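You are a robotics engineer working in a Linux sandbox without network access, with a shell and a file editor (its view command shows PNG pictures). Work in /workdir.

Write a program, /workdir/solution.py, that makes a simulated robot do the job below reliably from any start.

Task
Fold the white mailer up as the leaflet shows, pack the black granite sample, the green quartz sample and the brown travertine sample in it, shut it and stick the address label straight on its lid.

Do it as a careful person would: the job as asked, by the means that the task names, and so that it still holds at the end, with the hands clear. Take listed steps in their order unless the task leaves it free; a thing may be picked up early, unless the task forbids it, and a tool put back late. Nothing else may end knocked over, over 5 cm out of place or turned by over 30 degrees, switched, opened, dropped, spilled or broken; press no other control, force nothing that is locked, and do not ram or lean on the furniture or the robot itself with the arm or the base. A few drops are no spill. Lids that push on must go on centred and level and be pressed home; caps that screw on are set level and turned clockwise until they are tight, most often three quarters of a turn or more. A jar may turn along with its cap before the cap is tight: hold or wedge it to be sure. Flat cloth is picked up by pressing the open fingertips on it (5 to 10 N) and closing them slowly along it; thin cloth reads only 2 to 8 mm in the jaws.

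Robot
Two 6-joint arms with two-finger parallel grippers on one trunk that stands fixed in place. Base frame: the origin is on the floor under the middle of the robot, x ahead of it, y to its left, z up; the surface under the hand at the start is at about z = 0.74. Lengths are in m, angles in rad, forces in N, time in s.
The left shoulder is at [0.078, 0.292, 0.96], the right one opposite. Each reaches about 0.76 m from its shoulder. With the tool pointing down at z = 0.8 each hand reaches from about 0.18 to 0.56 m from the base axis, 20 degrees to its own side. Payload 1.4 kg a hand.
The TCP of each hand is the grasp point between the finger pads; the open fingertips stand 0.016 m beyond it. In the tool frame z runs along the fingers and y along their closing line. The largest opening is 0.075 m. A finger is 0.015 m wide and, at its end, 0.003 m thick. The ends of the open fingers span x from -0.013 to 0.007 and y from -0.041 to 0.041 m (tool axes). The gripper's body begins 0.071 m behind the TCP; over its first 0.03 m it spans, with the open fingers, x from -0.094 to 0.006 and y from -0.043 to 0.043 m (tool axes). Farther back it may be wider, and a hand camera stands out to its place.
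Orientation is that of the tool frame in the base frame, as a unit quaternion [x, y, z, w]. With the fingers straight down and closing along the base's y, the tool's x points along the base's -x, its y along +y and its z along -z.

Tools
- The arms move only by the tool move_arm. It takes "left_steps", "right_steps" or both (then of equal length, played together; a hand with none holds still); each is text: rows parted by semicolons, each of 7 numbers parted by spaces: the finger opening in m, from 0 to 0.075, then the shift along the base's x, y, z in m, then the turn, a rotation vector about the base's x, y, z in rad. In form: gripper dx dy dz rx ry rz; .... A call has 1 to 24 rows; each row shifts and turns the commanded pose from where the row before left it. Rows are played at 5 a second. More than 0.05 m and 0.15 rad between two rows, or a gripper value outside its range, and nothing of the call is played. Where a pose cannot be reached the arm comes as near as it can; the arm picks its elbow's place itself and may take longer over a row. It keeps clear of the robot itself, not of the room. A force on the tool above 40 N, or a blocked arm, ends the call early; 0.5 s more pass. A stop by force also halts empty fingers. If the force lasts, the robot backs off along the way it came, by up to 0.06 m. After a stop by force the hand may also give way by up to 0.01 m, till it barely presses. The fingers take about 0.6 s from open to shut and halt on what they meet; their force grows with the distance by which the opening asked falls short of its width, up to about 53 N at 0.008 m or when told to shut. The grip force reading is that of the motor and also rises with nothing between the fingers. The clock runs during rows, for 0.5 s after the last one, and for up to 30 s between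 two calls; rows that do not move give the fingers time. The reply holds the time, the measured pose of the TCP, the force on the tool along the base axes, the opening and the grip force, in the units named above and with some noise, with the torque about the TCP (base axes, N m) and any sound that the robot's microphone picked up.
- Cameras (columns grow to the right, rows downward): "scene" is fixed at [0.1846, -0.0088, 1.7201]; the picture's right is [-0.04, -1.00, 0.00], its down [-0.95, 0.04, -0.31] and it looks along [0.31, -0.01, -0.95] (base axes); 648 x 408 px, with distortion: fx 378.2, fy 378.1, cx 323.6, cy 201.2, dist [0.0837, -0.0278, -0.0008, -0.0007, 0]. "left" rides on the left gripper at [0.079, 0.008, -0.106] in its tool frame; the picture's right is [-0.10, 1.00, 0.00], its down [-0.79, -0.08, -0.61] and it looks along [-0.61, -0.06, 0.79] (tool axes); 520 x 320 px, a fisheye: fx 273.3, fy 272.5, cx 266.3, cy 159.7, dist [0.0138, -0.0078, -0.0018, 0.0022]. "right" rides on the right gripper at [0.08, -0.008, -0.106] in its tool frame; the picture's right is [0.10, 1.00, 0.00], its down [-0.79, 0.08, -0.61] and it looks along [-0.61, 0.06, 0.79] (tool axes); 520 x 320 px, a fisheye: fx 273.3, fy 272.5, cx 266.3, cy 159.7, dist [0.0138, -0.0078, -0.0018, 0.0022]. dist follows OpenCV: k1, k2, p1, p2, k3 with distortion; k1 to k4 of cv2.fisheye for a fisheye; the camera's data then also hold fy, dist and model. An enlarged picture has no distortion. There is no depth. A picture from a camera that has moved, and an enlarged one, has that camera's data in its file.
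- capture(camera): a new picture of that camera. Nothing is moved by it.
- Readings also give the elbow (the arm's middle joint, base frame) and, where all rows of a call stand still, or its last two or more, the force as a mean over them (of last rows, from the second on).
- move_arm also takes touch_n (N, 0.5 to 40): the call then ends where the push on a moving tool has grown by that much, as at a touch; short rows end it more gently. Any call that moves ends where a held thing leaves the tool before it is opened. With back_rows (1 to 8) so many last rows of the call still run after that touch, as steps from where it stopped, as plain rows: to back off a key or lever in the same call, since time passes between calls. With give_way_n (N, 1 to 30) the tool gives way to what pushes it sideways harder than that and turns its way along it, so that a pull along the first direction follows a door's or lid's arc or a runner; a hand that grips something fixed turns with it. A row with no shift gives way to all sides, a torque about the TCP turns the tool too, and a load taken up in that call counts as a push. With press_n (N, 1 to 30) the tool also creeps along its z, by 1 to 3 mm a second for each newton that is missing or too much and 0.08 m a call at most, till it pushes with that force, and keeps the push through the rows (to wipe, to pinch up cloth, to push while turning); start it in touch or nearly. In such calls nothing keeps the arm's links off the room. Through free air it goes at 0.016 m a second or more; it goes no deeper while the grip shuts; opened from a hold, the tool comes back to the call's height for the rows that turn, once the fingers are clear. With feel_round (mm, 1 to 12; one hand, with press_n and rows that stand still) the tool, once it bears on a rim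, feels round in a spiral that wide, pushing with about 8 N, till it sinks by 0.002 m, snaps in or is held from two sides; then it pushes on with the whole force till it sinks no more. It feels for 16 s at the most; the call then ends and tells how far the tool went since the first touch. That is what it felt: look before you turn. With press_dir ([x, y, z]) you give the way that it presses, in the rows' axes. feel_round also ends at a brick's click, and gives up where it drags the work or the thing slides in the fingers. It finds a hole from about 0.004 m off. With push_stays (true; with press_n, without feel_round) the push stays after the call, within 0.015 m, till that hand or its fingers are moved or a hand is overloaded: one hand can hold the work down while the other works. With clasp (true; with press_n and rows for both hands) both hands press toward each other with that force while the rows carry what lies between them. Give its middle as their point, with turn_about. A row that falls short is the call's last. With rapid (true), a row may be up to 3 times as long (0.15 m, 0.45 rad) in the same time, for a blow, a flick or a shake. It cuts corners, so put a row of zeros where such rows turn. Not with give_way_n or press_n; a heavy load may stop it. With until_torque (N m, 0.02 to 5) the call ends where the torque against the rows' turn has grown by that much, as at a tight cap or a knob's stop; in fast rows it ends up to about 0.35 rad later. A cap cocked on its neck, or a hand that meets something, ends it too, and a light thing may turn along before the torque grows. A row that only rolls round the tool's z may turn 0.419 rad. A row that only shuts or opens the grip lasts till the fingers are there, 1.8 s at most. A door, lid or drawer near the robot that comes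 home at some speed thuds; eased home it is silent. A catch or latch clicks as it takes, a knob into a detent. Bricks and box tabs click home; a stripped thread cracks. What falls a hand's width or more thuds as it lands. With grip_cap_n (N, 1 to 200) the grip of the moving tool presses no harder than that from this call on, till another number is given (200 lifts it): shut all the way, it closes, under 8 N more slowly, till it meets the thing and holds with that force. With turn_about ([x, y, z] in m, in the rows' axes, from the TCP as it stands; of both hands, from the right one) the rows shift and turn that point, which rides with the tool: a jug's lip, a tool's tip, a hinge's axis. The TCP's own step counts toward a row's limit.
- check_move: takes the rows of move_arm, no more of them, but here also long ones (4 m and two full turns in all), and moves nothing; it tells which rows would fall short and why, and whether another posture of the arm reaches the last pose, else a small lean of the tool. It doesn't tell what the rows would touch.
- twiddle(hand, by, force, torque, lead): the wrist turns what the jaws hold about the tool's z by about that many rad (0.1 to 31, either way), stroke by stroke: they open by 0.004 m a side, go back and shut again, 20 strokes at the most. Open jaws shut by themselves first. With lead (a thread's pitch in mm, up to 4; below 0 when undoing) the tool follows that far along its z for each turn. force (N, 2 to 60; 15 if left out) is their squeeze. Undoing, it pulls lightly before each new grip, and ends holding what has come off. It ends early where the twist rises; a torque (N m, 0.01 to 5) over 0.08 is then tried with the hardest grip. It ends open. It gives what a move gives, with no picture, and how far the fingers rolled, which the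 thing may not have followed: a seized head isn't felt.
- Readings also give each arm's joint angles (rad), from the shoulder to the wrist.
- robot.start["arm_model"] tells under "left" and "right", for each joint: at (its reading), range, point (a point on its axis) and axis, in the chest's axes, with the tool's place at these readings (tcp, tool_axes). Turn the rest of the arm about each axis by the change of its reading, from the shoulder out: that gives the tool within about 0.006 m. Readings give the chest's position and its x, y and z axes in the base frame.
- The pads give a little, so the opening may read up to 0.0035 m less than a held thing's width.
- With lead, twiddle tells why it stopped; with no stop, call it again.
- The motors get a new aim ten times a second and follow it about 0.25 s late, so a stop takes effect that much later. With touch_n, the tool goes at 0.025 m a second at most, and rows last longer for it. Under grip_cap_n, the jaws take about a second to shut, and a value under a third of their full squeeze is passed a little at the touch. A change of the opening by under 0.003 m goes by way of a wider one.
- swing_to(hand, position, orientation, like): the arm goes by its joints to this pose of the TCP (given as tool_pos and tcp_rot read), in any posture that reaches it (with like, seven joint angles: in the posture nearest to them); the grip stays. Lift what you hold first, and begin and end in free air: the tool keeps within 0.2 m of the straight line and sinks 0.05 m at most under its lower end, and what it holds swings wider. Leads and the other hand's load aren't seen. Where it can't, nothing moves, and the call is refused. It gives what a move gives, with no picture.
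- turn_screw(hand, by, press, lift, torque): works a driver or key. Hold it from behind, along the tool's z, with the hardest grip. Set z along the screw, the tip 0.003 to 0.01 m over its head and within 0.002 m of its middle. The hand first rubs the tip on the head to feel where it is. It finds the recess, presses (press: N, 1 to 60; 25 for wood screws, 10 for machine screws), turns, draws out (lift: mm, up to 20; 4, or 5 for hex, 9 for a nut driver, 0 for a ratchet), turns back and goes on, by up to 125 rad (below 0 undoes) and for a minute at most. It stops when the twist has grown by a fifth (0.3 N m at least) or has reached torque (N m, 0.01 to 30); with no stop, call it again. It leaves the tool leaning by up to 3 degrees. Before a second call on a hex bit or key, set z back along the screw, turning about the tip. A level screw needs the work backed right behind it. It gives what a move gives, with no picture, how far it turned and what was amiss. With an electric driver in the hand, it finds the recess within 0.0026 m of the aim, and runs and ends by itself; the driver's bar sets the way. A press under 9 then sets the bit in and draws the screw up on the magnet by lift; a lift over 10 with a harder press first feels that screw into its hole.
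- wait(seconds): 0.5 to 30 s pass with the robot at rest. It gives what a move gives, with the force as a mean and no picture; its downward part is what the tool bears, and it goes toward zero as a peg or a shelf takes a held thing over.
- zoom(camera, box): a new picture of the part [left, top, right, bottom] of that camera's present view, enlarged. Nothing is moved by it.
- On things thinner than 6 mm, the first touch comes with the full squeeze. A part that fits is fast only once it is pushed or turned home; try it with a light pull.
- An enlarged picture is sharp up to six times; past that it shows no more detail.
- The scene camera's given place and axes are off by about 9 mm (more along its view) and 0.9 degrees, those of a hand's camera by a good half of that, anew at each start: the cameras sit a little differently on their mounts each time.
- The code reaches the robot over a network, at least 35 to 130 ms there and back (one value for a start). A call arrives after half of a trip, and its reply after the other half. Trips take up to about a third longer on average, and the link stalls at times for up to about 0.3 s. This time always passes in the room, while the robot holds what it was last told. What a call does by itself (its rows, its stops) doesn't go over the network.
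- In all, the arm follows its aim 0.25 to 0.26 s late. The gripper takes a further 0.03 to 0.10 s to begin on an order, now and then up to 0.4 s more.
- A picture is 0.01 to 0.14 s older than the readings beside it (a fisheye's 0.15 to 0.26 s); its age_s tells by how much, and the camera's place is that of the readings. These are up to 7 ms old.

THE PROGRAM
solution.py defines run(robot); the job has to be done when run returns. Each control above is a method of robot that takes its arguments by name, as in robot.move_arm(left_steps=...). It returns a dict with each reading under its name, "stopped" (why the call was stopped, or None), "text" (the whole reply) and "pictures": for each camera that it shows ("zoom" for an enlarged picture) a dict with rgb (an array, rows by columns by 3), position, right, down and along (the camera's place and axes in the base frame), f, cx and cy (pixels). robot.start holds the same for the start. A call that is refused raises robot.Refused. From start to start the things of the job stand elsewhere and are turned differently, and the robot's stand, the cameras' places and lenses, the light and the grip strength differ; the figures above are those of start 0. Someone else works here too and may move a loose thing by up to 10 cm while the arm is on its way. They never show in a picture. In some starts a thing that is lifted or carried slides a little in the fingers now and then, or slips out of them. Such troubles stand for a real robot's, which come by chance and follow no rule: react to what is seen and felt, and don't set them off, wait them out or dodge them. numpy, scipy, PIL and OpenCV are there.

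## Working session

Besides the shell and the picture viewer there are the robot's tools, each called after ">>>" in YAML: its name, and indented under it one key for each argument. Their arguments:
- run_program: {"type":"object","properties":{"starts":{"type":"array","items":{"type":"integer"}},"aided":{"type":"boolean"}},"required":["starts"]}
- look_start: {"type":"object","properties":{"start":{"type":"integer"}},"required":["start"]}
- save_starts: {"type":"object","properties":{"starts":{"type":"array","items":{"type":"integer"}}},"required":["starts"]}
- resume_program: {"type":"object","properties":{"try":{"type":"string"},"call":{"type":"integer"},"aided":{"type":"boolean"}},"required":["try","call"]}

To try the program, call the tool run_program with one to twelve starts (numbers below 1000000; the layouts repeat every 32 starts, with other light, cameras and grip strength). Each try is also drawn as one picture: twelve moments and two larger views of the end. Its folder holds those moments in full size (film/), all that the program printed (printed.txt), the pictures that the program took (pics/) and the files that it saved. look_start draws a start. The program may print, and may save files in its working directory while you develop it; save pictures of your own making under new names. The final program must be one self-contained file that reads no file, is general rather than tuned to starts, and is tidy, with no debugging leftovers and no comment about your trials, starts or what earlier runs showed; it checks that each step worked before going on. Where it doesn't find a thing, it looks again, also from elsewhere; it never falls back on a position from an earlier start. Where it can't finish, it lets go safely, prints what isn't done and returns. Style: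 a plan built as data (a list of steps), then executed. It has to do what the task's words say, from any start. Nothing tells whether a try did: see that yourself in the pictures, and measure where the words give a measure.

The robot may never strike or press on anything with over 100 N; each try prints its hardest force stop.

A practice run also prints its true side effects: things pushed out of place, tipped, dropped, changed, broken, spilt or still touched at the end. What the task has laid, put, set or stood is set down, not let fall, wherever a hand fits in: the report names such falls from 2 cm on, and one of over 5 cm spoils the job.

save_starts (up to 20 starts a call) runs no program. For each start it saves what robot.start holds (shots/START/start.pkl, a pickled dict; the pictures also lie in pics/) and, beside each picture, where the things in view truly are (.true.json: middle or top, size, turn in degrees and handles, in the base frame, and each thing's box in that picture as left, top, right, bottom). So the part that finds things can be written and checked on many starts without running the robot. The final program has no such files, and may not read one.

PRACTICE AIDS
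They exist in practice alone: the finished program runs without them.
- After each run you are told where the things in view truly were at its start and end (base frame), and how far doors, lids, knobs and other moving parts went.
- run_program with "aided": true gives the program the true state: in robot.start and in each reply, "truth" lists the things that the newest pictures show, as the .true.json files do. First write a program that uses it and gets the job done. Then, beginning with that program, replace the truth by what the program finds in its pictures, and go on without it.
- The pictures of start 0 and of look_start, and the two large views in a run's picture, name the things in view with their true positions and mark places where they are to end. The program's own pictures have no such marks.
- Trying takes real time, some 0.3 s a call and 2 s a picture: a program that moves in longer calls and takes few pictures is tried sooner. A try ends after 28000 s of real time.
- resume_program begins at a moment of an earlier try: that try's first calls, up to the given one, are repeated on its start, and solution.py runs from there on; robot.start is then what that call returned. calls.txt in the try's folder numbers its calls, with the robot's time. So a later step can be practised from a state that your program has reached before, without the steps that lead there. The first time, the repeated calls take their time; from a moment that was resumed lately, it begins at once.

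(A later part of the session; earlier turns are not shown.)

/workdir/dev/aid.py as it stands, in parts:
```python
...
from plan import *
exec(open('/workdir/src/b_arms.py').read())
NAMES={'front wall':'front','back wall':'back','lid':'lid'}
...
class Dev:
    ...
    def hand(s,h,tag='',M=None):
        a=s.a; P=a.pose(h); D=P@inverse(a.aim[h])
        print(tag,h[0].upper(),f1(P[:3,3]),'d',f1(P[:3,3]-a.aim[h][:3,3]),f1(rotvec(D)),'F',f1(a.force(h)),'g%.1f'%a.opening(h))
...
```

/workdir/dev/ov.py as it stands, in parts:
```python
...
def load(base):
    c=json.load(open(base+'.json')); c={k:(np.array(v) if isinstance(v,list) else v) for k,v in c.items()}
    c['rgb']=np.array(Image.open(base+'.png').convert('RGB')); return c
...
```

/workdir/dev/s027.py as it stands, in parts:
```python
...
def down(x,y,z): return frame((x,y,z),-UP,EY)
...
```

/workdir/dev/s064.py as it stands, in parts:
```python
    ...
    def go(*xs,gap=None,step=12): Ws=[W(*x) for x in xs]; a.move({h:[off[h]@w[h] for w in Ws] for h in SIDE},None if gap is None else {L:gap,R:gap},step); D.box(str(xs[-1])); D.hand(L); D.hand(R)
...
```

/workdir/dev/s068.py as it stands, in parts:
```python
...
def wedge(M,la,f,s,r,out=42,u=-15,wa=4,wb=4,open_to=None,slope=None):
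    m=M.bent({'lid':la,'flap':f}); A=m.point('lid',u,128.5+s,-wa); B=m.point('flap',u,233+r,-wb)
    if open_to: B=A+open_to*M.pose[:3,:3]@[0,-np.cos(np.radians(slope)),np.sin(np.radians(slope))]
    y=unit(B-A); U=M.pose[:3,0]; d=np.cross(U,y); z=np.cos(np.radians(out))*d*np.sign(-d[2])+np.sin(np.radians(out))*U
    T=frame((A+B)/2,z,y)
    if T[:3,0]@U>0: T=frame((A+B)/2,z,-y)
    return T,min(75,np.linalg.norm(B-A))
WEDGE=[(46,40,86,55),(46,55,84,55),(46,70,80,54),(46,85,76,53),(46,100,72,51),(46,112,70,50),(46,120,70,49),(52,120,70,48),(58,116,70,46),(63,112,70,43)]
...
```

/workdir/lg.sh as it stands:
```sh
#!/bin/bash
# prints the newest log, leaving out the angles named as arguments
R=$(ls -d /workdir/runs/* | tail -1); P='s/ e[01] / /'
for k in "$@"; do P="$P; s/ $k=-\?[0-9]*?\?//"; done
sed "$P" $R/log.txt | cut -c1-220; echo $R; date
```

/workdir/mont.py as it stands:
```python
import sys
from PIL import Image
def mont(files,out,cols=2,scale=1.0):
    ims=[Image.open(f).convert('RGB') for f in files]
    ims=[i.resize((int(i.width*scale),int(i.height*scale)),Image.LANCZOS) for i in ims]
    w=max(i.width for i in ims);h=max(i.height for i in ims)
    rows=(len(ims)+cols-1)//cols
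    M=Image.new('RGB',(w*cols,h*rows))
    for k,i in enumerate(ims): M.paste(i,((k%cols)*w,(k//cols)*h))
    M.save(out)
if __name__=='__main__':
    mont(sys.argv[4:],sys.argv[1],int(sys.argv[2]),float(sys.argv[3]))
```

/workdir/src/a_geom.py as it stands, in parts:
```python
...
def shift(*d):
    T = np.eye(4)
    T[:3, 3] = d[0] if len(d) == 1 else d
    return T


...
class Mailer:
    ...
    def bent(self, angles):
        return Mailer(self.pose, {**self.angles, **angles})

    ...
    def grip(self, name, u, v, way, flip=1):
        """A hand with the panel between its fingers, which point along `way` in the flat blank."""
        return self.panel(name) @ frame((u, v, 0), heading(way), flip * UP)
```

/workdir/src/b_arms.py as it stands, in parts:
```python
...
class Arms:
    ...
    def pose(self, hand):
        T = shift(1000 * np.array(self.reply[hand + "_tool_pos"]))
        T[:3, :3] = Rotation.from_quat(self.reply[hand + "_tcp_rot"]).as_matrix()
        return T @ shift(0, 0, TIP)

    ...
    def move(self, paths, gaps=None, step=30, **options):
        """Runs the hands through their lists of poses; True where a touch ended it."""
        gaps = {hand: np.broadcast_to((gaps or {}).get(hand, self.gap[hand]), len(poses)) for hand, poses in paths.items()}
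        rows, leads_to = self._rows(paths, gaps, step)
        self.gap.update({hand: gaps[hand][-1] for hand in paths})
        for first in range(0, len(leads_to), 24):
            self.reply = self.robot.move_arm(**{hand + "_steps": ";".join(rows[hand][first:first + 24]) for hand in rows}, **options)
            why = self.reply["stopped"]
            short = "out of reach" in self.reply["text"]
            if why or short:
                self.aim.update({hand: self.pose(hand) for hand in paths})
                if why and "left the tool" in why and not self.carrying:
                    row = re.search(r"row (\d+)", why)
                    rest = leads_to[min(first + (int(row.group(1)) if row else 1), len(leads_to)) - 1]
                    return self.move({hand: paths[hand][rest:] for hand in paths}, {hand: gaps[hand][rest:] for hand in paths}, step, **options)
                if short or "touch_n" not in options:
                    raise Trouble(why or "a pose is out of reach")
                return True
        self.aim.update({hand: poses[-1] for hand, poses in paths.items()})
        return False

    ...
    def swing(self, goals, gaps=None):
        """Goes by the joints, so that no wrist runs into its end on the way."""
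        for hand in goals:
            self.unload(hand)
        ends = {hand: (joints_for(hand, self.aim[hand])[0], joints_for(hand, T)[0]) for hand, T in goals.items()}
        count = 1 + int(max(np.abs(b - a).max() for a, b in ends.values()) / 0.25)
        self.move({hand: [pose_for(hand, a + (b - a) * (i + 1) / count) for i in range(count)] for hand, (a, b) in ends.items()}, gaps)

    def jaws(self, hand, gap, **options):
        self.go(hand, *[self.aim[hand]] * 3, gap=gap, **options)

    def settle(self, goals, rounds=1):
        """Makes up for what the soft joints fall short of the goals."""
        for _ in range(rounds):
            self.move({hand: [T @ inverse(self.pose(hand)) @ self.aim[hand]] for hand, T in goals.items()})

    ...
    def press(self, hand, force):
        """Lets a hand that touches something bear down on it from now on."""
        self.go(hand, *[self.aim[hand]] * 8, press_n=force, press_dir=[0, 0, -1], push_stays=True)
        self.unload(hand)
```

```bash
cd /workdir; ./lg.sh RBE RFE RI RO RT LBE LFE LI LO LT
```

```text
      ! shutlid:20 R joint -0 
   twist t=582 (429 -72 742) (-96 0 0) back=88? flap=60 front=85 LW=86 lid=30 RW=87
   closer t=590 (416 -66 744) (-95 -2 0) back=88? flap=48 front=85 LW=88 lid=43 RW=88
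 R (382 -106 906) d (-4 -1 13) (-1 -1 -1) F (-4 1 10) g2.2
      ! shutlid:22 L other -7  L body -3 flap
   L on lid t=598 (427 -68 742) (-95 0 0) back=88? flap=37 front=85 LW=88 lid=51 RW=88
 L (433 -49 881) d (10 -4 4) (-2 -2 0) F (7 -3 4) g15.9
TROUBLE a pose is out of reach
left_joint angles: [0.553, 0.895, 0.0, 0.972, 1.066, 0.806, -0.93]
right_joint angles: [1.059, 0.579, 0.0, 2.569, -1.304, 2.721, -1.361]
right hand out of reach, approached as far as the arm can: row 1 (row 1: the arm can't take that pose from this posture; short by 0.0 m and 0.07 rad)
 L (432 -48 880) d (9 -4 3) (-1 -2 0) F (3 -2 3) g15.9
 R (380 -106 897) d (0 0 0) (-0 0 -0) F (-1 -1 1) g40.2
   end t=600 (427 -68 742) (-95 0 0) back=88? flap=33 front=85 LW=88 lid=51 RW=88
  File "solution.py", line 7, in run
    shutlid(D); a.swing({L:down(300,300,950),R:down(300,-330,950)}); D.r.capture(camera='scene')
    ~~~~~~~^^^
  File "/workdir/dev/s068.py", line 23, in shutlid
    a.jaws(R,40); D.box('open'); a.go(R,a.aim[R]@shift(0,0,-55)); a.go(R,shift(0,-120,0)@a.aim[R]); D.box('twisted')
    ~~~~~~^^^^^^

/workdir/runs/068_start12
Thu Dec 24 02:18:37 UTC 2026
```

```bash
cd /workdir; python3 - <<'E'
s=open('src/b_arms.py').read()
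s=s.replace('''            short = "out of reach" in self.reply["text"]
            if why or short:''','''            misses = re.findall(r"short by ([\\d.]+) m and ([\\d.]+) rad", self.reply["text"])
            short = any(float(far) > 0.012 or float(angle) > 0.15 for far, angle in misses)
            if misses and not short and not why and first + 24 >= len(leads_to):
                self.aim.update({hand: self.pose(hand) for hand in paths})
                return False
            if why or short:''')
open('src/b_arms.py','w').write(s)
E
grep -rh "out of reach" runs/*/calls.txt runs/*/log.txt runs/*/printed.txt 2>/dev/null | cut -c1-260 | sort | uniq | head -20
```

```text
   | right hand out of reach, approached as far as the arm can: row 1 (row 1: joint 4 at its end (1 is at the shoulder); short by 0.009 m and 0.0 rad)
   | right hand out of reach, approached as far as the arm can: row 1 (row 1: joint 4 at its end (1 is at the shoulder); short by 0.018 m and 0.105 rad)
   | right hand out of reach, approached as far as the arm can: row 10 (row 10: the arm would meet the other arm; short by 0.013 m and 0.07 rad)
   | right hand out of reach, approached as far as the arm can: row 11 (row 11: the arm would meet the robot's body; short by 0.014 m and 0.105 rad)
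   | right hand out of reach, approached as far as the arm can: row 15 (row 15: the arm would meet the robot's body; short by 0.015 m and 0.122 rad)
   | right hand out of reach, approached as far as the arm can: row 2 (row 2: joint 4 at its end (1 is at the shoulder); short by 0.015 m and 0.0 rad)
   | right hand out of reach, approached as far as the arm can: row 2 (row 2: the arm can't take that pose from this posture; short by 0.008 m and 0.035 rad)
   | right hand out of reach, approached as far as the arm can: row 2 (row 2: the arm would meet the other arm; short by 0.004 m and 0.0 rad)
   | right hand out of reach, approached as far as the arm can: row 2 (row 2: the arm would meet the robot's body; short by 0.008 m and 0.0 rad)
   | right hand out of reach, approached as far as the arm can: row 3 (row 3: joint 4 at its end (1 is at the shoulder); short by 0.018 m and 0.0 rad)
TROUBLE a pose is out of reach
aid.Trouble: a pose is out of reach
left hand out of reach, approached as far as the arm can: row 1 (row 1: the arm would meet the other arm; short by 0.015 m and 0.0 rad)
left hand out of reach, approached as far as the arm can: row 1 (row 1: the arm would meet the robot's body; short by 0.009 m and 0.0 rad)
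left hand out of reach, approached as far as the arm can: row 16 (row 16: joint 4 at its end (1 is at the shoulder); short by 0.006 m and 0.105 rad)
left hand out of reach, approached as far as the arm can: row 2 (row 2: the arm would meet the other arm; short by 0.007 m and 0.035 rad)
left hand out of reach, approached as far as the arm can: row 3 (row 3: joint 6 at its end (1 is at the shoulder); short by 0.006 m and 0.0 rad)
right hand out of reach, approached as far as the arm can: row 1 (row 1: the arm can't take that pose from this posture; short by 0.0 m and 0.052 rad)
right hand out of reach, approached as far as the arm can: row 1 (row 1: the arm can't take that pose from this posture; short by 0.0 m and 0.07 rad)
right hand out of reach, approached as far as the arm can: row 1 (row 1: the arm would meet the other arm; short by 0.007 m and 0.0 rad)
```

>>> resume_program:
  try: "064_start12"
  call: 314
  aided: true

```text
start 12: the program ran to its end; ended at 602 s after 10 calls; force stops 0; side effects: sample box lid is still touched; picture: runs/069_start12/film.png
truly, at the start (base frame, m): white mailer middle [0.388, -0.075, 0.741], turned -77.0 degrees; black granite sample middle [0.343, 0.238, 0.748], turned 100.0 degrees; white mailer inside top [0.392, -0.074, 0.743], turned -77.0 degrees; green quartz sample middle [0.49, 0.26, 0.748], turned -29.0 degrees; brown travertine sample middle [0.6, 0.201, 0.748], turned 55.0 degrees; address label middle [0.621, -0.328, 0.8], turned -96.0 degrees; white mailer front wall middle [0.299, -0.095, 0.741], turned to -0.0 degrees (shut 90.0, open 0.0); white mailer left inner wall middle [0.342, 0.122, 0.741], turned to 0.0 degrees (shut 90.0, open 0.0); white mailer left wall top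 middle [0.351, 0.083, 0.741], turned to 0.0 degrees (shut 90.0, open 0.0); white mailer right front ear middle [0.323, -0.197, 0.741], turned to -0.0 degrees (shut 90.0, open 0.0); white mailer left front ear middle [0.277, 0.006, 0.741], turned to -0.0 degrees (shut 90.0, open 0.0); white mailer left outer wall middle [0.361, 0.043, 0.741], turned to -0.0 degrees (shut 90.0, open 0.0); white mailer right outer wall middle [0.415, -0.193, 0.741], turned to -0.0 degrees (shut 90.0, open 0.0); white mailer left back ear middle [0.452, 0.047, 0.741], turned to 0.0 degrees (shut 90.0, open 0.0); white mailer back wall middle [0.477, -0.054, 0.741], turned to -0.0 degrees (shut 90.0, open 0.0); white mailer right wall top middle [0.424, -0.233, 0.741], turned to 0.0 degrees (shut 90.0, open 0.0)
truly, at the end (base frame, m): white mailer middle [0.435, -0.071, 0.741], turned -95.0 degrees; address label middle [0.621, -0.328, 0.8], turned -96.0 degrees; white mailer tuck flap middle [0.376, -0.065, 0.884], turned to 29.7 degrees (shut 90.0, open 0.0); white mailer lid middle [0.451, -0.072, 0.848], turned to 55.8 degrees (shut 90.0, open 0.0); white mailer left lid wing middle [0.441, 0.002, 0.825], turned to 88.3 degrees (shut 90.0, open 0.0); white mailer left wall top middle [0.442, 0.009, 0.816], turned to 94.9 degrees (shut 90.0, open 0.0); white mailer left inner wall middle [0.442, 0.006, 0.779], turned to 85.4 degrees (shut 90.0, open 0.0); white mailer left outer wall middle [0.442, 0.013, 0.779], turned to 89.6 degrees (shut 90.0, open 0.0); white mailer left front ear middle [0.409, 0.012, 0.779], turned to 89.5 degrees (shut 90.0, open 0.0); white mailer front wall middle [0.378, -0.066, 0.778], turned to 85.1 degrees (shut 90.0, open 0.0); white mailer right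 lid wing middle [0.429, -0.143, 0.825], turned to 88.6 degrees (shut 90.0, open 0.0); white mailer back wall middle [0.491, -0.075, 0.779], turned to 87.3 degrees (shut 90.0, open 0.0); white mailer right wall top middle [0.428, -0.15, 0.817], turned to 88.2 degrees (shut 90.0, open 0.0); white mailer right front ear middle [0.395, -0.147, 0.779], turned to 89.4 degrees (shut 90.0, open 0.0); white mailer right outer wall middle [0.428, -0.154, 0.779], turned to 89.6 degrees (shut 90.0, open 0.0); label feeder middle [0.656, -0.332, 0.77], turned -96.0 degrees
truly, parts that move: white mailer front wall turns from 90 (shut) to 0 (open) degrees: -0 at the start, -0 to 85.2 on the way, 85.1 at the end; white mailer left inner wall turns from 90 (shut) to 0 (open) degrees: 0 at the start, 0 to 85.4 on the way, 85.4 at the end; white mailer left wall top turns from 90 (shut) to 0 (open) degrees: 0 at the start, 0 to 94.9 on the way, 94.9 at the end; white mailer right front ear turns from 90 (shut) to 0 (open) degrees: -0 at the start, -0 to 89.4 on the way, 89.4 at the end; white mailer left front ear turns from 90 (shut) to 0 (open) degrees: -0 at the start, -0 to 89.5 on the way, 89.5 at the end; white mailer left outer wall turns from 90 (shut) to 0 (open) degrees: -0 at the start, -0 to 89.6 on the way, 89.6 at the end; white mailer right outer wall turns from 90 (shut) to 0 (open) degrees: -0 at the start, -0 to 89.6 on the way, 89.6 at the end; white mailer left back ear turns from 90 (shut) to 0 (open) degrees: 0 at the start, 0 to 0 on the way, 0 at the end
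```

```bash
cd /workdir; ./lg.sh RBE RFE RI RO RT LBE LFE LI LO LT
```

```text
      ! shutlid:20 R joint -0 
   twist t=582 (429 -72 742) (-96 0 0) back=88? flap=60 front=85 LW=86 lid=30 RW=87
   closer t=590 (413 -66 746) (-95 -4 0) back=88? flap=49 front=85 LW=88 lid=42 RW=88
 R (382 -106 907) d (-4 -1 14) (-1 -1 -1) F (-4 1 11) g2.4
      ! shutlid:22 L other -7  L body 1 flap
   L on lid t=598 (435 -70 742) (-95 0 0) back=88? flap=30 front=85 LW=88 lid=55 RW=88
 L (422 -45 883) d (0 -1 6) (-1 1 0) F (5 -0 6) g15.9
   open t=600 (435 -71 742) (-95 0 0) back=88? flap=30 front=85 LW=88 lid=56 RW=89
      ! shutlid:23 R joint -16 
TROUBLE a pose is out of reach
left_joint angles: [0.553, 0.895, 0.0, 0.97, 1.114, 0.789, -0.927]
right_joint angles: [1.068, 0.457, 0.0, 2.979, -1.503, 2.726, -1.295]
right hand out of reach, approached as far as the arm can: row 5 (row 5: joint 4 at its end (1 is at the shoulder); short by 0.024 m and 0.0 rad)
 L (422 -45 882) d (-1 -1 5) (-1 1 -0) F (-0 2 3) g15.9
 R (327 -195 895) d (0 0 0) (-0 0 -0) F (-1 1 1) g40.2
   end t=602 (435 -71 742) (-95 0 0) back=87 flap=30 front=85 LW=88 lid=56 RW=89
  File "solution.py", line 7, in run
    shutlid(D); a.swing({L:down(300,300,950),R:down(300,-330,950)}); D.r.capture(camera='scene')
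    ~~~~~~~^^^
  File "/workdir/dev/s068.py", line 23, in shutlid
    a.jaws(R,40); D.box('open'); a.go(R,a.aim[R]@shift(0,0,-55)); a.go(R,shift(0,-120,0)@a.aim[R]); D.box('twisted')
                                                                  ~~~~^^^^^^^^^^^^^^^^^^^^^^^^^^^^

/workdir/runs/069_start12
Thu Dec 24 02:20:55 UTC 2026
```

```bash
cd /workdir
cat dev/lay.py; python3 - <<'E'
import json,glob
for s in range(16):
    f=sorted(glob.glob(f'/workdir/shots/{s}/**/*scene*.true.json',recursive=True))[0]
    T={t['name']:t for t in json.load(open(f))['things']}
    def p(n):
        t=T.get(n); return '%4.0f %4.0f %4.0f'%(t['centre'][0]*1e3,t['centre'][1]*1e3,t['yaw']) if t else '      -       '
    print(s,'|'.join(p(n) for n in ('white mailer','black granite sample','green quartz sample','brown travertine sample','address label')),[ (n,[round(x*1e3) for x in t['centre']],t.get('yaw'),t.get('size')) for n,t in T.items() if 'leaf' in n])
print(list(T))
E
```

```text
from xp import *
def outline():
    R=[(0,-128.5),(80.3,-128.5),(80.3,-126),(104.5,-125),(129.3,-110.5),(129.3,-57),(158,-55.2),(165,-51),(239.7,-48),(239.7,48),(165,51),(158,55.2),(129.3,57),(129.3,110.5),(104.5,125),(80.3,128.5),(72.3,130.3),(96,136.6),(114,149),(137.5,175.5),(137.5,203),(72.3,225.5),(67.3,233),(67.3,285),(50,301),(0,301)]
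    return np.array(R+[(-a,b) for a,b in R[::-1]],float)
if __name__=='__main__':
    ims=[]
    for s in range(16):
        t=json.load(open(f'/workdir/shots/{s}/pics/000_scene.true.json')); T={x['name']:x for x in (t if isinstance(t,list) else t['things'])}
        im=np.full((380,380,3),255,np.uint8)
        def px(P): P=np.atleast_2d(P); return np.stack([190-P[:,1]*400,380-(P[:,0]-0.0)*400],-1).astype(np.int32)
        m=T['white mailer']; B=Box(m['centre'],m['yaw'])
        cv2.fillPoly(im,[px(np.array([B.w([*p,0]) for p in outline()]))],(200,200,200))
        def rect(c,yaw,a,b,col,off=0):
            Q=Box(c,yaw); cv2.fillPoly(im,[px(np.array([Q.w([x*a/2,y*b/2+off,0]) for x,y in((1,1),(1,-1),(-1,-1),(-1,1))]))],col)
        for n,x in T.items():
            if 'sample' in n and 'centre' in x and 'goal' not in n: rect(x['centre'],x['yaw'],45,60,(0,120,0))
            if n=='address label': rect(x['centre'],x['yaw'],68,101,(0,0,0),36); rect(x['centre'],x['yaw'],56,80,(0,0,255))
        for y in(0.3,-0.3): cv2.circle(im,tuple(px([0.06,y])[0]),8,(255,0,0),-1); cv2.circle(im,tuple(px([0.06,y])[0]),200,(255,200,200),1)
        cv2.line(im,tuple(px([0.168,.2])[0]),tuple(px([0.168,-.2])[0]),(255,0,0))
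        cv2.putText(im,str(s),(5,20),0,0.7,(0,0,0),2); cv2.rectangle(im,(0,0),(379,379),(0,0,0)); ims.append(im)
    cv2.imwrite('/tmp/m.png',np.vstack([np.hstack(ims[i:i+4]) for i in range(0,16,4)]))
0  411  -19 -103| 384  251    6| 552  275   57| 618  158 -125| 633 -259 -121 []
1  440  -80  -91| 380  201 -114| 598   92  153| 731   86  -79| 581 -359 -109 []
2  311   75 -110| 271  343 -167| 495  332 -171| 365  357   14| 493 -184 -110 []
3  435   -4  -99| 332  168  -64| 453  278  -31| 586  218   39| 581 -343  -77 []
4  436  118 -158| 342  319  144| 502  363   91| 637  343  -83| 455 -218 -103 []
5  399  -21 -115| 329  248 -106| 413  254  -96| 574  156   84| 530 -264 -116 []
6  320    8  -87| 232  290   50| 506  253  -10| 363  306    4| 436 -209  -68 []
7  386   14  -75| 289  298  142| 442  315   10| 559  231 -129| 540 -224 -108 []
8  353  -57  -74| 306  256 -122| 606  199  105| 462  224  -50| 494 -294  -95 []
9  410   33 -120| 316  275   27| 370  367  173| 517  366   66| 597 -224 -107 []
10  348   -2  -69| 242  345   36| 370  265  -57| 547  289  -76| 505 -190 -118 []
11  435  -12 -107| 443  299   85| 372  223  -61| 627  273  -52| 496 -267 -105 []
12  388  -75  -77| 343  238  100| 490  260  -29| 600  201   55| 621 -328  -96 []
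13  384  168 -117| 264  340   53| 357  400  -67| 597  297  -46| 504 -147 -120 []
14  465  -46 -112| 375  166   99| 505  262  -99| 616  197 -110| 617 -303 -103 []
15  539 -141   36| 397  210  -18| 499  185   11| 614  117  175| 583 -346  -93 []
['white mailer', 'black granite sample', 'white mailer inside', 'green quartz sample', 'brown travertine sample', 'address label', 'white mailer left inner wall', 'white mailer left wall top', 'white mailer left outer wall', 'white mailer left front ear']
```

```bash
cd /workdir/dev; python3 lay.py; cd ..; python3 mont.py /tmp/m2.png 4 0.62 $(for s in 0 1 2 3 4 5 6 7 8 9 10 11 12 13 14 15; do ls shots/$s/pics/000_scene.png; done)
```

```text
(no output)
```

View /tmp/m.png

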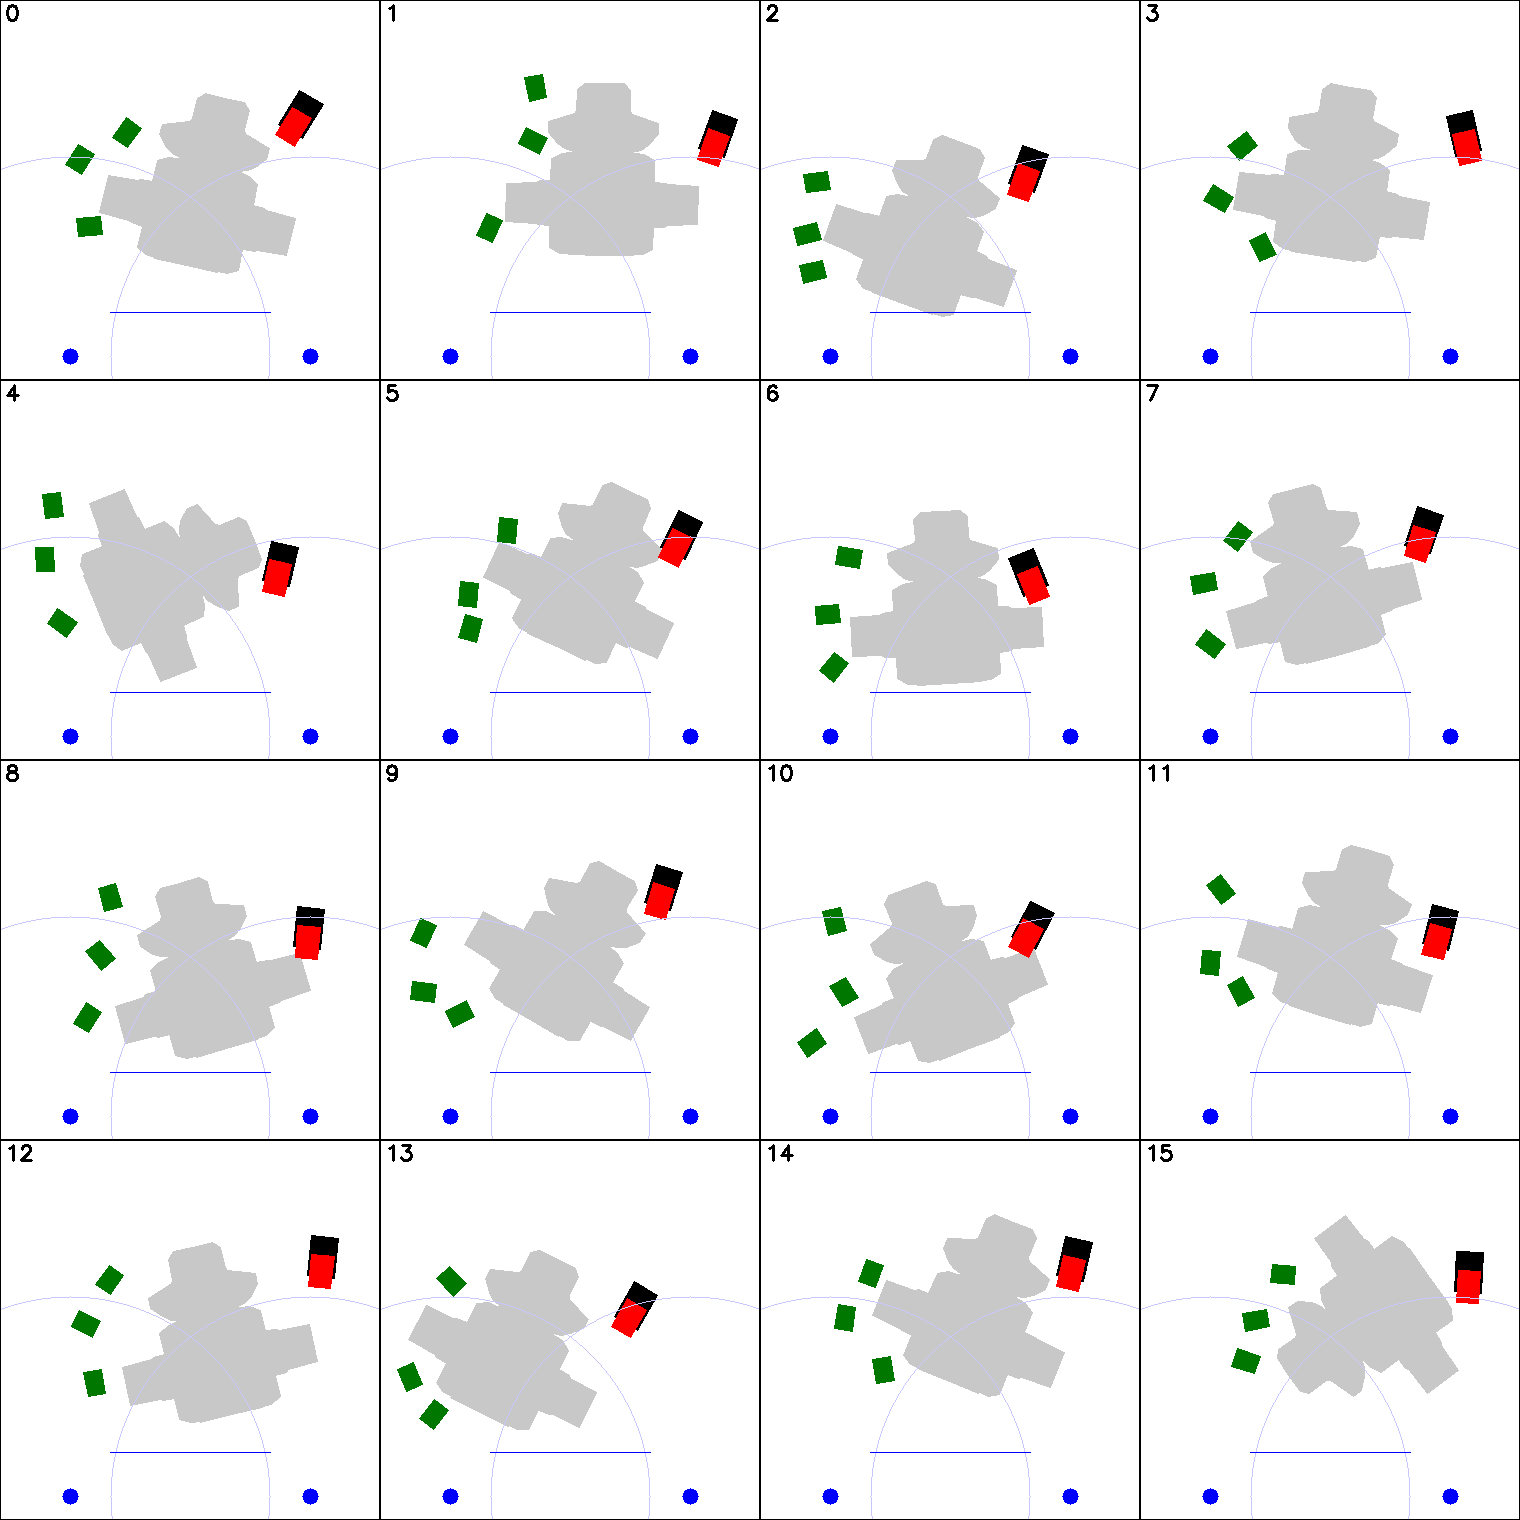

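View /tmp/m2.png

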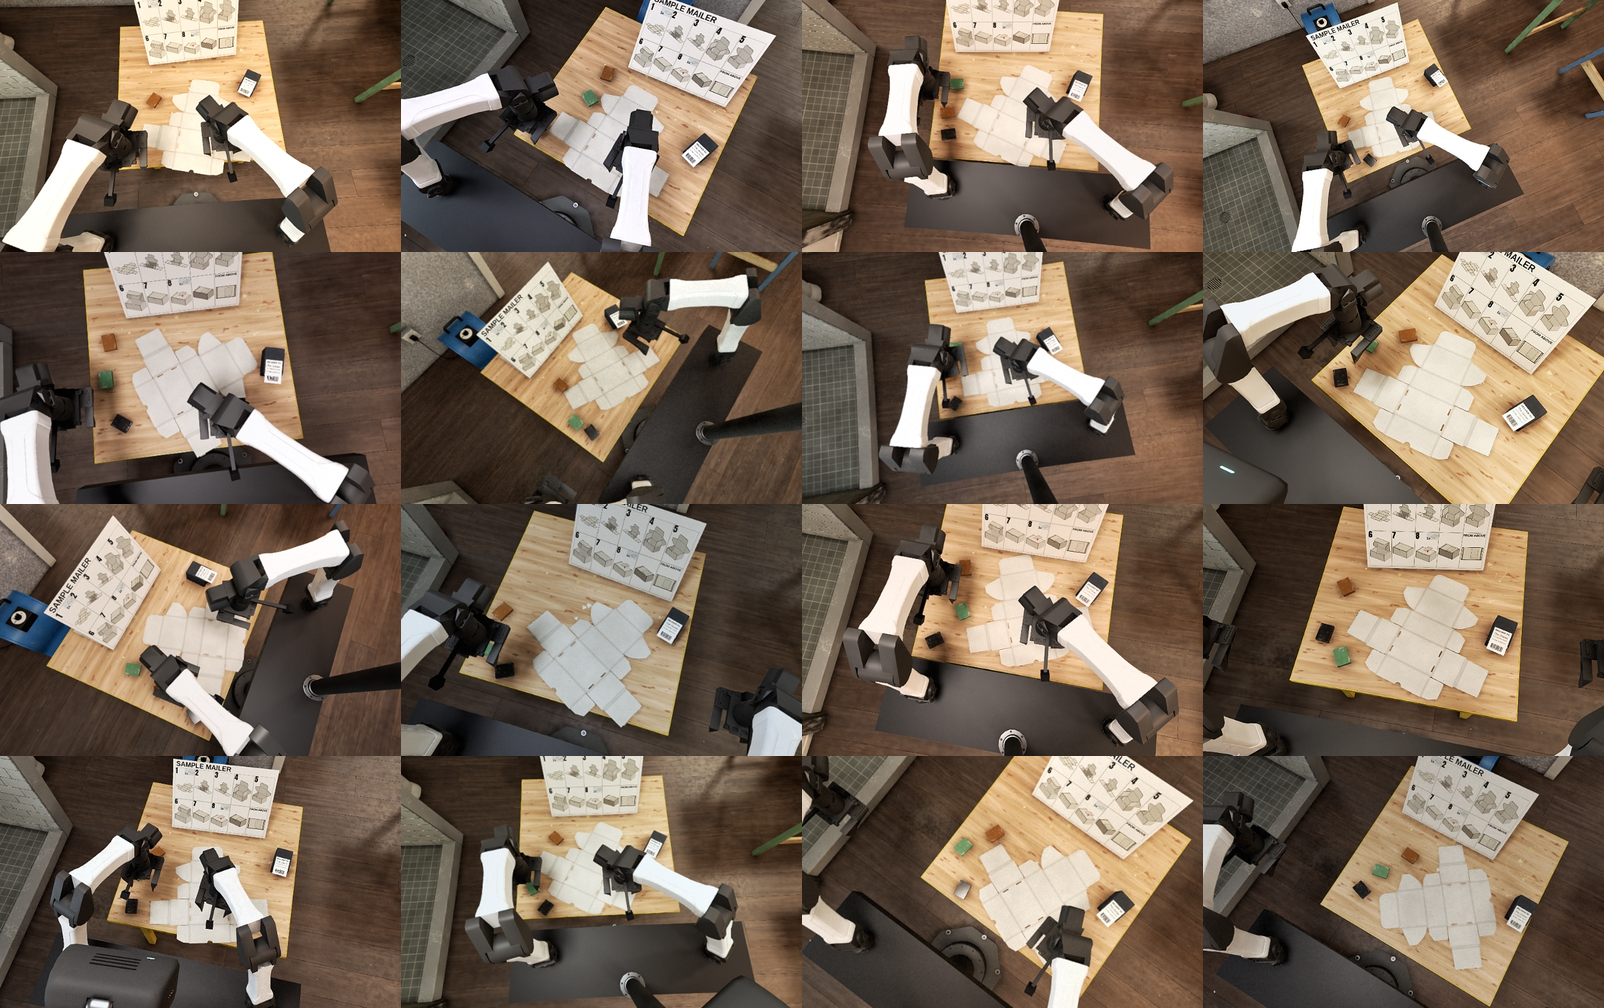

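```bash
cd /workdir
cat >> dev/s068.py <<'E'
def shutlid(D,la=28,peak=62):
    a=D.a; M=D.M(); off=shift((a.aim[R]-M.bent({'lid':la,'flap':0}).grip('flap',38,233+25,270,1))[:3,3])
    def G(f,la=la): return M.bent({'lid':la,'flap':f}).grip('flap',38,233+25,270,1)
    a.go(R,*[shift(0,0,-3)@off@G(f) for f in (10,20,30,40,50,peak)],step=12); D.box('twist'); D.r.wait(seconds=5)
    a.go(R,*[shift(0,0,-3)@off@G(f) for f in (53,44,36)],step=12); M=D.M(); D.box('back'); D.hand(R)
    S,g=wedge(M,29,40,82,55,open_to=2,slope=5,u=-25); U=shift(25,0,10)@S; a.swing({L:shift(0,150,0)@U},{L:g}); a.go(L,shift(0,60,5)@U,U); a.settle({L:U}); ol=shift((a.aim[L]-U)[:3,3]); a.go(L,ol@S); D.box('L on lid'); D.hand(L)
    a.jaws(R,40); D.box('open'); a.go(R,a.aim[R]@shift(0,0,-55)); a.swing({R:down(330,-330,950)}); D.box('twisted')
    for l in (38,46):
        T,g=wedge(M,l,40,80,55,open_to=2,slope=8,u=-20); a.go(L,ol@T,step=6); D.box('lid %d'%l)
    T,g=wedge(M,46,20,84,53); a.go(L,*[ol@wedge(M,46,40,82,55,open_to=x,slope=s_,u=-18)[0] for x,s_ in ((10,20),(25,30),(50,30))],gap=[10,25,50],step=8)
    for x in [(46,20,84,53)]+WEDGE:
        T,g=wedge(M,*x); a.go(L,ol@T,gap=g,step=6); D.box(str(x)); D.hand(L)
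    for la,sl in ((66,-3),(74,0),(82,3),(87,5)):
        T,g=wedge(M,la,90,72,40,open_to=75,slope=sl); a.go(L,ol@T,gap=g,step=6); D.box(str(la))
    D.hand(L); a.go(L,shift(0,0,-25)@a.aim[L],touch_n=9); D.box('touch'); D.hand(L); a.press(L,14); D.box('pressed'); D.r.wait(seconds=8)
    a.go(L,shift(0,0,60)@a.aim[L],step=6); D.box('off'); D.r.wait(seconds=5); D.box('later')
E
```

```text
(no output)
```

>>> resume_program:
  try: "064_start12"
  call: 314
  aided: true

```text
start 12: the program ran to its end; ended at 661 s after 35 calls; force stops 0; side effects: none; picture: runs/070_start12/film.png
truly, at the start (base frame, m): white mailer middle [0.388, -0.075, 0.741], turned -77.0 degrees; black granite sample middle [0.343, 0.238, 0.748], turned 100.0 degrees; white mailer inside top [0.392, -0.074, 0.743], turned -77.0 degrees; green quartz sample middle [0.49, 0.26, 0.748], turned -29.0 degrees; brown travertine sample middle [0.6, 0.201, 0.748], turned 55.0 degrees; address label middle [0.621, -0.328, 0.8], turned -96.0 degrees; white mailer front wall middle [0.299, -0.095, 0.741], turned to -0.0 degrees (shut 90.0, open 0.0); white mailer left inner wall middle [0.342, 0.122, 0.741], turned to 0.0 degrees (shut 90.0, open 0.0); white mailer left wall top middle [0.351, 0.083, 0.741], turned to 0.0 degrees (shut 90.0, open 0.0); white mailer right front ear middle [0.323, -0.197, 0.741], turned to -0.0 degrees (shut 90.0, open 0.0); white mailer left front ear middle [0.277, 0.006, 0.741], turned to -0.0 degrees (shut 90.0, open 0.0); white mailer left outer wall middle [0.361, 0.043, 0.741], turned to -0.0 degrees (shut 90.0, open 0.0); white mailer right outer wall middle [0.415, -0.193, 0.741], turned to -0.0 degrees (shut 90.0, open 0.0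); white mailer left back ear middle [0.452, 0.047, 0.741], turned to 0.0 degrees (shut 90.0, open 0.0); white mailer back wall middle [0.477, -0.054, 0.741], turned to -0.0 degrees (shut 90.0, open 0.0); white mailer right wall top middle [0.424, -0.233, 0.741], turned to 0.0 degrees (shut 90.0, open 0.0)
truly, at the end (base frame, m): white mailer middle [0.336, -0.117, 0.741], turned -40.0 degrees; black granite sample middle [0.335, -0.109, 0.751], turned 139.0 degrees; white mailer inside top [0.338, -0.113, 0.743], turned -40.0 degrees; green quartz sample middle [0.338, -0.108, 0.767], turned -42.0 degrees; brown travertine sample middle [0.343, -0.105, 0.783], turned 139.0 degrees; address label middle [0.621, -0.328, 0.8], turned -96.0 degrees; white mailer tuck flap middle [0.332, -0.122, 0.937], turned to 31.3 degrees (shut 90.0, open 0.0); white mailer right lid wing middle [0.422, -0.161, 0.86], turned to 36.1 degrees (shut 90.0, open 0.0); white mailer right wall top middle [0.397, -0.168, 0.817], turned to 89.5 degrees (shut 90.0, open 0.0); white mailer right front ear middle [0.376, -0.193, 0.78], turned to 89.5 degrees (shut 90.0, open 0.0); white mailer front wall middle [0.299, -0.161, 0.778], turned to 85.1 degrees (shut 90.0, open 0.0); white mailer right outer wall middle [0.4, -0.17, 0.779], turned to 89.6 degrees (shut 90.0, open 0.0); white mailer right inner wall middle [0.395, -0.165, 0.78], turned to 90.0 degrees (shut 90.0, open 0.0); white mailer lid middle [0.359, -0.089, 0.866], turned to 17.6 degrees (shut 90.0, open 0.0); white mailer left wall top middle [0.274, -0.065, 0.816], turned to 92.8 degrees (shut 90.0, open 0.0); white mailer left front ear middle [0.253, -0.091, 0.78], turned to 89.5 degrees (shut 90.0, open 0.0)
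truly, parts that move: white mailer front wall turns from 90 (shut) to 0 (open) degrees: -0 at the start, -0 to 85.2 on the way, 85.1 at the end; white mailer left inner wall turns from 90 (shut) to 0 (open) degrees: 0 at the start, 0 to 86.6 on the way, 86.6 at the end; white mailer left wall top turns from 90 (shut) to 0 (open) degrees: 0 at the start, 0 to 92.9 on the way, 92.8 at the end; white mailer right front ear turns from 90 (shut) to 0 (open) degrees: -0 at the start, -0 to 89.5 on the way, 89.5 at the end; white mailer left front ear turns from 90 (shut) to 0 (open) degrees: -0 at the start, -0 to 89.5 on the way, 89.5 at the end; white mailer left outer wall turns from 90 (shut) to 0 (open) degrees: -0 at the start, -0 to 89.7 on the way, 89.7 at the end; white mailer right outer wall turns from 90 (shut) to 0 (open) degrees: -0 at the start, -0 to 89.6 on the way, 89.6 at the end; white mailer left back ear turns from 90 (shut) to 0 (open) degrees: 0 at the start, 0 to 0 on the way, 0 at the end
```

```bash
cd /workdir; ./lg.sh RBE RFE RI RO RT LBE LFE LI LO LT
```

```text
      ! shutlid:33 R joint -0 
   twist t=582 (429 -72 742) (-96 0 0) back=88? flap=60 front=85 LW=86 lid=30 RW=87
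   back t=590 (430 -72 742) (-96 0 0) back=88? flap=36 front=85 LW=86 lid=29 RW=86
 R (414 -111 928) d (-1 -4 7) (-2 -1 -0) F (-0 1 4) g2.2
      ! shutlid:35 L other -2  L body 1 LW
      ! shutlid:35 L joint 1 
      ! shutlid:35 L joint 2 
   L on lid t=599 (431 -73 742) (-97 0 0) back=88 flap=35 front=85? LW=86 lid=30 RW=87
 L (460 -50 892) d (8 -0 2) (-0 -1 0) F (5 -1 2) g1.9
   open t=601 (429 -74 742) (-97 0 0) back=88 flap=33 front=85? LW=86 lid=29 RW=86
      ! shutlid:36 R other 7 
   twisted t=605 (424 -83 742) (-86 0 0) back=88 flap=33 front=85? LW=52 lid=19 RW=80
   lid 38 t=607 (422 -83 742) (-85 0 0) e2 back=88 flap=33 front=85? LW=52 lid=23 RW=82
   lid 46 t=608 (409 -86 742) (-80 0 0) back=88 flap=33 front=85? LW=51 lid=23 RW=82
      ! shutlid:39 L joint -13 
      ! shutlid:41 L joint -10 
   (46, 20, 84, 53) t=612 (369 -89 742) (-58 0 0) back=88 flap=32 front=85? LW=51 lid=22 RW=53
 L (403 -51 892) d (4 3 -5) (-1 -6 0) F (5 -2 1) g74.5
   (46, 40, 86, 55) t=615 (361 -92 742) (-54 0 0) back=88 flap=32 front=85? LW=51 lid=22 RW=50
 L (398 -54 890) d (5 -0 0) (-2 -5 1) F (4 -0 2) g74.5
   (46, 55, 84, 55) t=617 (358 -94 742) (-52 0 0) back=88 flap=32 front=85? LW=50 lid=23 RW=48
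 L (400 -53 882) d (6 0 0) (-2 -6 1) F (3 0 1) g74.5
   (46, 70, 80, 54) t=619 (357 -95 742) (-52 0 0) back=88 flap=32 front=85? LW=49 lid=23 RW=48
 L (404 -52 871) d (6 2 -3) (-1 -6 1) F (4 -0 -0) g71.3
   (46, 85, 76, 53) t=621 (356 -95 742) (-51 0 0) e2 back=88 flap=32 front=85? LW=49 lid=22 RW=48
 L (408 -52 864) d (5 2 -2) (-1 -6 1) F (3 -1 0) g67.2
   (46, 100, 72, 51) t=622 (356 -95 742) (-51 0 0) back=89 flap=32 front=85? LW=48 lid=23 RW=47
 L (414 -56 862) d (5 -1 2) (-2 -5 0) F (2 1 4) g61.0
   (46, 112, 70, 50) t=624 (356 -96 742) (-51 0 0) e2 back=89 flap=32 front=85? LW=46 lid=24 RW=44
 L (420 -60 864) d (6 -5 7) (-4 -5 0) F (0 2 8) g54.8
   (46, 120, 70, 49) t=625 (356 -96 742) (-51 0 0) back=89 flap=32 front=85? LW=43 lid=25 RW=42
 L (425 -63 868) d (8 -7 12) (-4 -6 0) F (1 2 7) g50.5
      ! shutlid:41 L body -7 lid
   (52, 120, 70, 48) t=627 (354 -98 742) (-50 0 0) back=90 flap=32 front=85? LW=39 lid=26 RW=37
 L (427 -68 874) d (13 -12 25) (-7 -7 0) F (1 6 11) g49.1
      ! shutlid:41 L body -8 flap
   (58, 116, 70, 46) t=628 (354 -98 742) (-50 0 0) back=90 flap=32 front=85? LW=34 lid=28 RW=33
 L (425 -71 876) d (16 -16 33) (-9 -8 1) F (2 2 12) g49.1
      ! shutlid:41 L body -10 flap
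   (63, 112, 70, 43) t=629 (354 -98 742) (-50 0 0) back=90 flap=32 front=85? LW=29 lid=31 RW=28
 L (422 -73 873) d (16 -18 35) (-9 -9 1) F (3 0 11) g49.1
   66 t=634 (346 -100 742) (-44 0 0) back=91 flap=31 front=85? LW=36 lid=21 RW=36
   74 t=634 (345 -100 742) (-44 0 0) back=91 flap=31 front=85? LW=36 lid=25 RW=36
   82 t=636 (343 -103 742) (-43 0 0) back=91 flap=31 front=85? LW=36 lid=25 RW=36
   87 t=636 (343 -103 742) (-43 0 0) back=91 flap=31 front=85? LW=36 lid=25 RW=36
 L (385 -53 833) d (8 -2 4) (-2 -6 1) F (0 3 7) g74.8
   touch t=638 (340 -109 742) (-41 0 0) back=91 flap=31? front=85? LW=37 lid=20 RW=36
 L (385 -54 827) d (0 0 0) (0 -0 -0) F (-1 1 -1) g75.1
   pressed t=640 (337 -115 742) (-40 0 0) back=91 flap=31? front=85? LW=37 lid=18 RW=36
   off t=651 (336 -117 742) (-40 0 0) back=91 flap=31 front=85? LW=37 lid=18 RW=36
   later t=651 (336 -117 742) (-40 0 0) back=91 flap=31 front=85? LW=37 lid=18 RW=36
/workdir/runs/070_start12
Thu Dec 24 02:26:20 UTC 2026
```

```bash
cd /workdir; grep -n -A6 "def chest" dev/plan.py; sed -n 1,12p runs/070_start12/calls.txt | cut -c1-200; tail -3 runs/070_start12/calls.txt | cut -c1-250; ls runs/070_start12 runs/070_start12/pics; python3 - <<'E'
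import pickle
s=pickle.load(open('/workdir/shots/12/start.pkl','rb')); print(s.keys()); print(s['text'][:1500]); print({k:(v if k!='rgb' else v.shape) for k,v in s['pictures']['left'].items()})
E
```

```text
46:def chest(P): return np.maximum(P[:,0]-168,P[:,2]-875)
47-def clear(h,T,g,M=None,skip=(),other=None):
48-    """dict of clearances"""
49-    F,B=hand_cloud(h,g); F=apply(T,F); B=apply(T,B); C,r=arm_spheres(h,T); q,m,_=ik(h,T)
50-    out={'joint':m,'table':min(B[:,2].min(),(C[:,2]-r).min())-TABLE,'ftable':F[:,2].min()-TABLE,'chest':min(chest(np.vstack([F,B])).min(),(chest(C[:-2])-r[:-2]).min())}
51-    if M is not None:
52-        bb=(1e9,'')
1 2.0 s move_arm
2 4.5 s move_arm
3 5.5 s move_arm
4 7.3 s move_arm
5 9.5 s move_arm
6 11.9 s move_arm
7 12.9 s move_arm
8 14.6 s move_arm
9 17.6 s move_arm
10 23.0 s move_arm
11 27.0 s move_arm
12 28.2 s move_arm
347 656.9 s wait
348 660.7 s move_arm
349 660.8 s capture
runs/070_start12:
calls.txt
film
film.png
log.txt
pics
printed.txt
solution.py

runs/070_start12/pics:
414_scene.json
414_scene.png
dict_keys(['stopped', 'text', 'time_s', 'left_tool_pos', 'left_tcp_rot', 'left_wrist_force', 'left_torque', 'left_opening', 'left_gripper_force', 'left_joint angles', 'left_elbow', 'right_tool_pos', 'right_tcp_rot', 'right_wrist_force', 'right_torque', 'right_opening', 'right_gripper_force', 'right_joint angles', 'right_elbow', 'chest position', 'chest axes', 'pictures', 'arm_model'])
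time_s: 0.0
left_tool_pos: [0.3608, 0.1627, 0.9517]
left_tcp_rot: [0.001, 1.0, 0.0, 0.003]
left_wrist_force: [-0.1, 0.4, 0.2]
left_torque: [0.0, 0.0, 0.01]
left_opening: 0.0751
left_gripper_force: 0.0
left_joint angles: [0.38, 0.382, 0.0, 1.48, 1.276, 1.573, 0.379]
left_elbow: [0.1701, 0.2558, 1.205]
right_tool_pos: [0.3202, -0.0959, 0.9518]
right_tcp_rot: [-0.003, 1.0, 0.002, 0.002]
right_wrist_force: [0.0, -0.6, -0.2]
right_torque: [0.0, -0.02, 0.04]
right_opening: 0.0751
right_gripper_force: 0.0
right_joint angles: [0.59, 0.361, 0.0, 1.506, 1.269, 1.569, 0.586]
right_elbow: [0.154, -0.2371, 1.2068]
chest position: [0.0001, 0.0001, 0.9601]
chest axes: [[1.0, 0.0004, 0.0], [-0.0004, 1.0, 0.0], [0.0, 0.0, 1.0]]
{'position': array([0.2806, 0.1706, 1.0576]), 'right': array([9.930e-02, 9.951e-01, 3.000e-04]), 'down': array([ 0.7849, -0.0785,  0.6147]), 'along': array([ 0.6117, -0.0609, -0.7887]), 'f': 273.3, 'cx': 266.3, 'cy': 159.7, 'fy': 272.5, 'dist': array([ 0.0138, -0.0078, -0.0018,  0.0022]), 'model': 'fisheye', 'age_s': 0.215, 'rgb': (320, 520, 3)}
```

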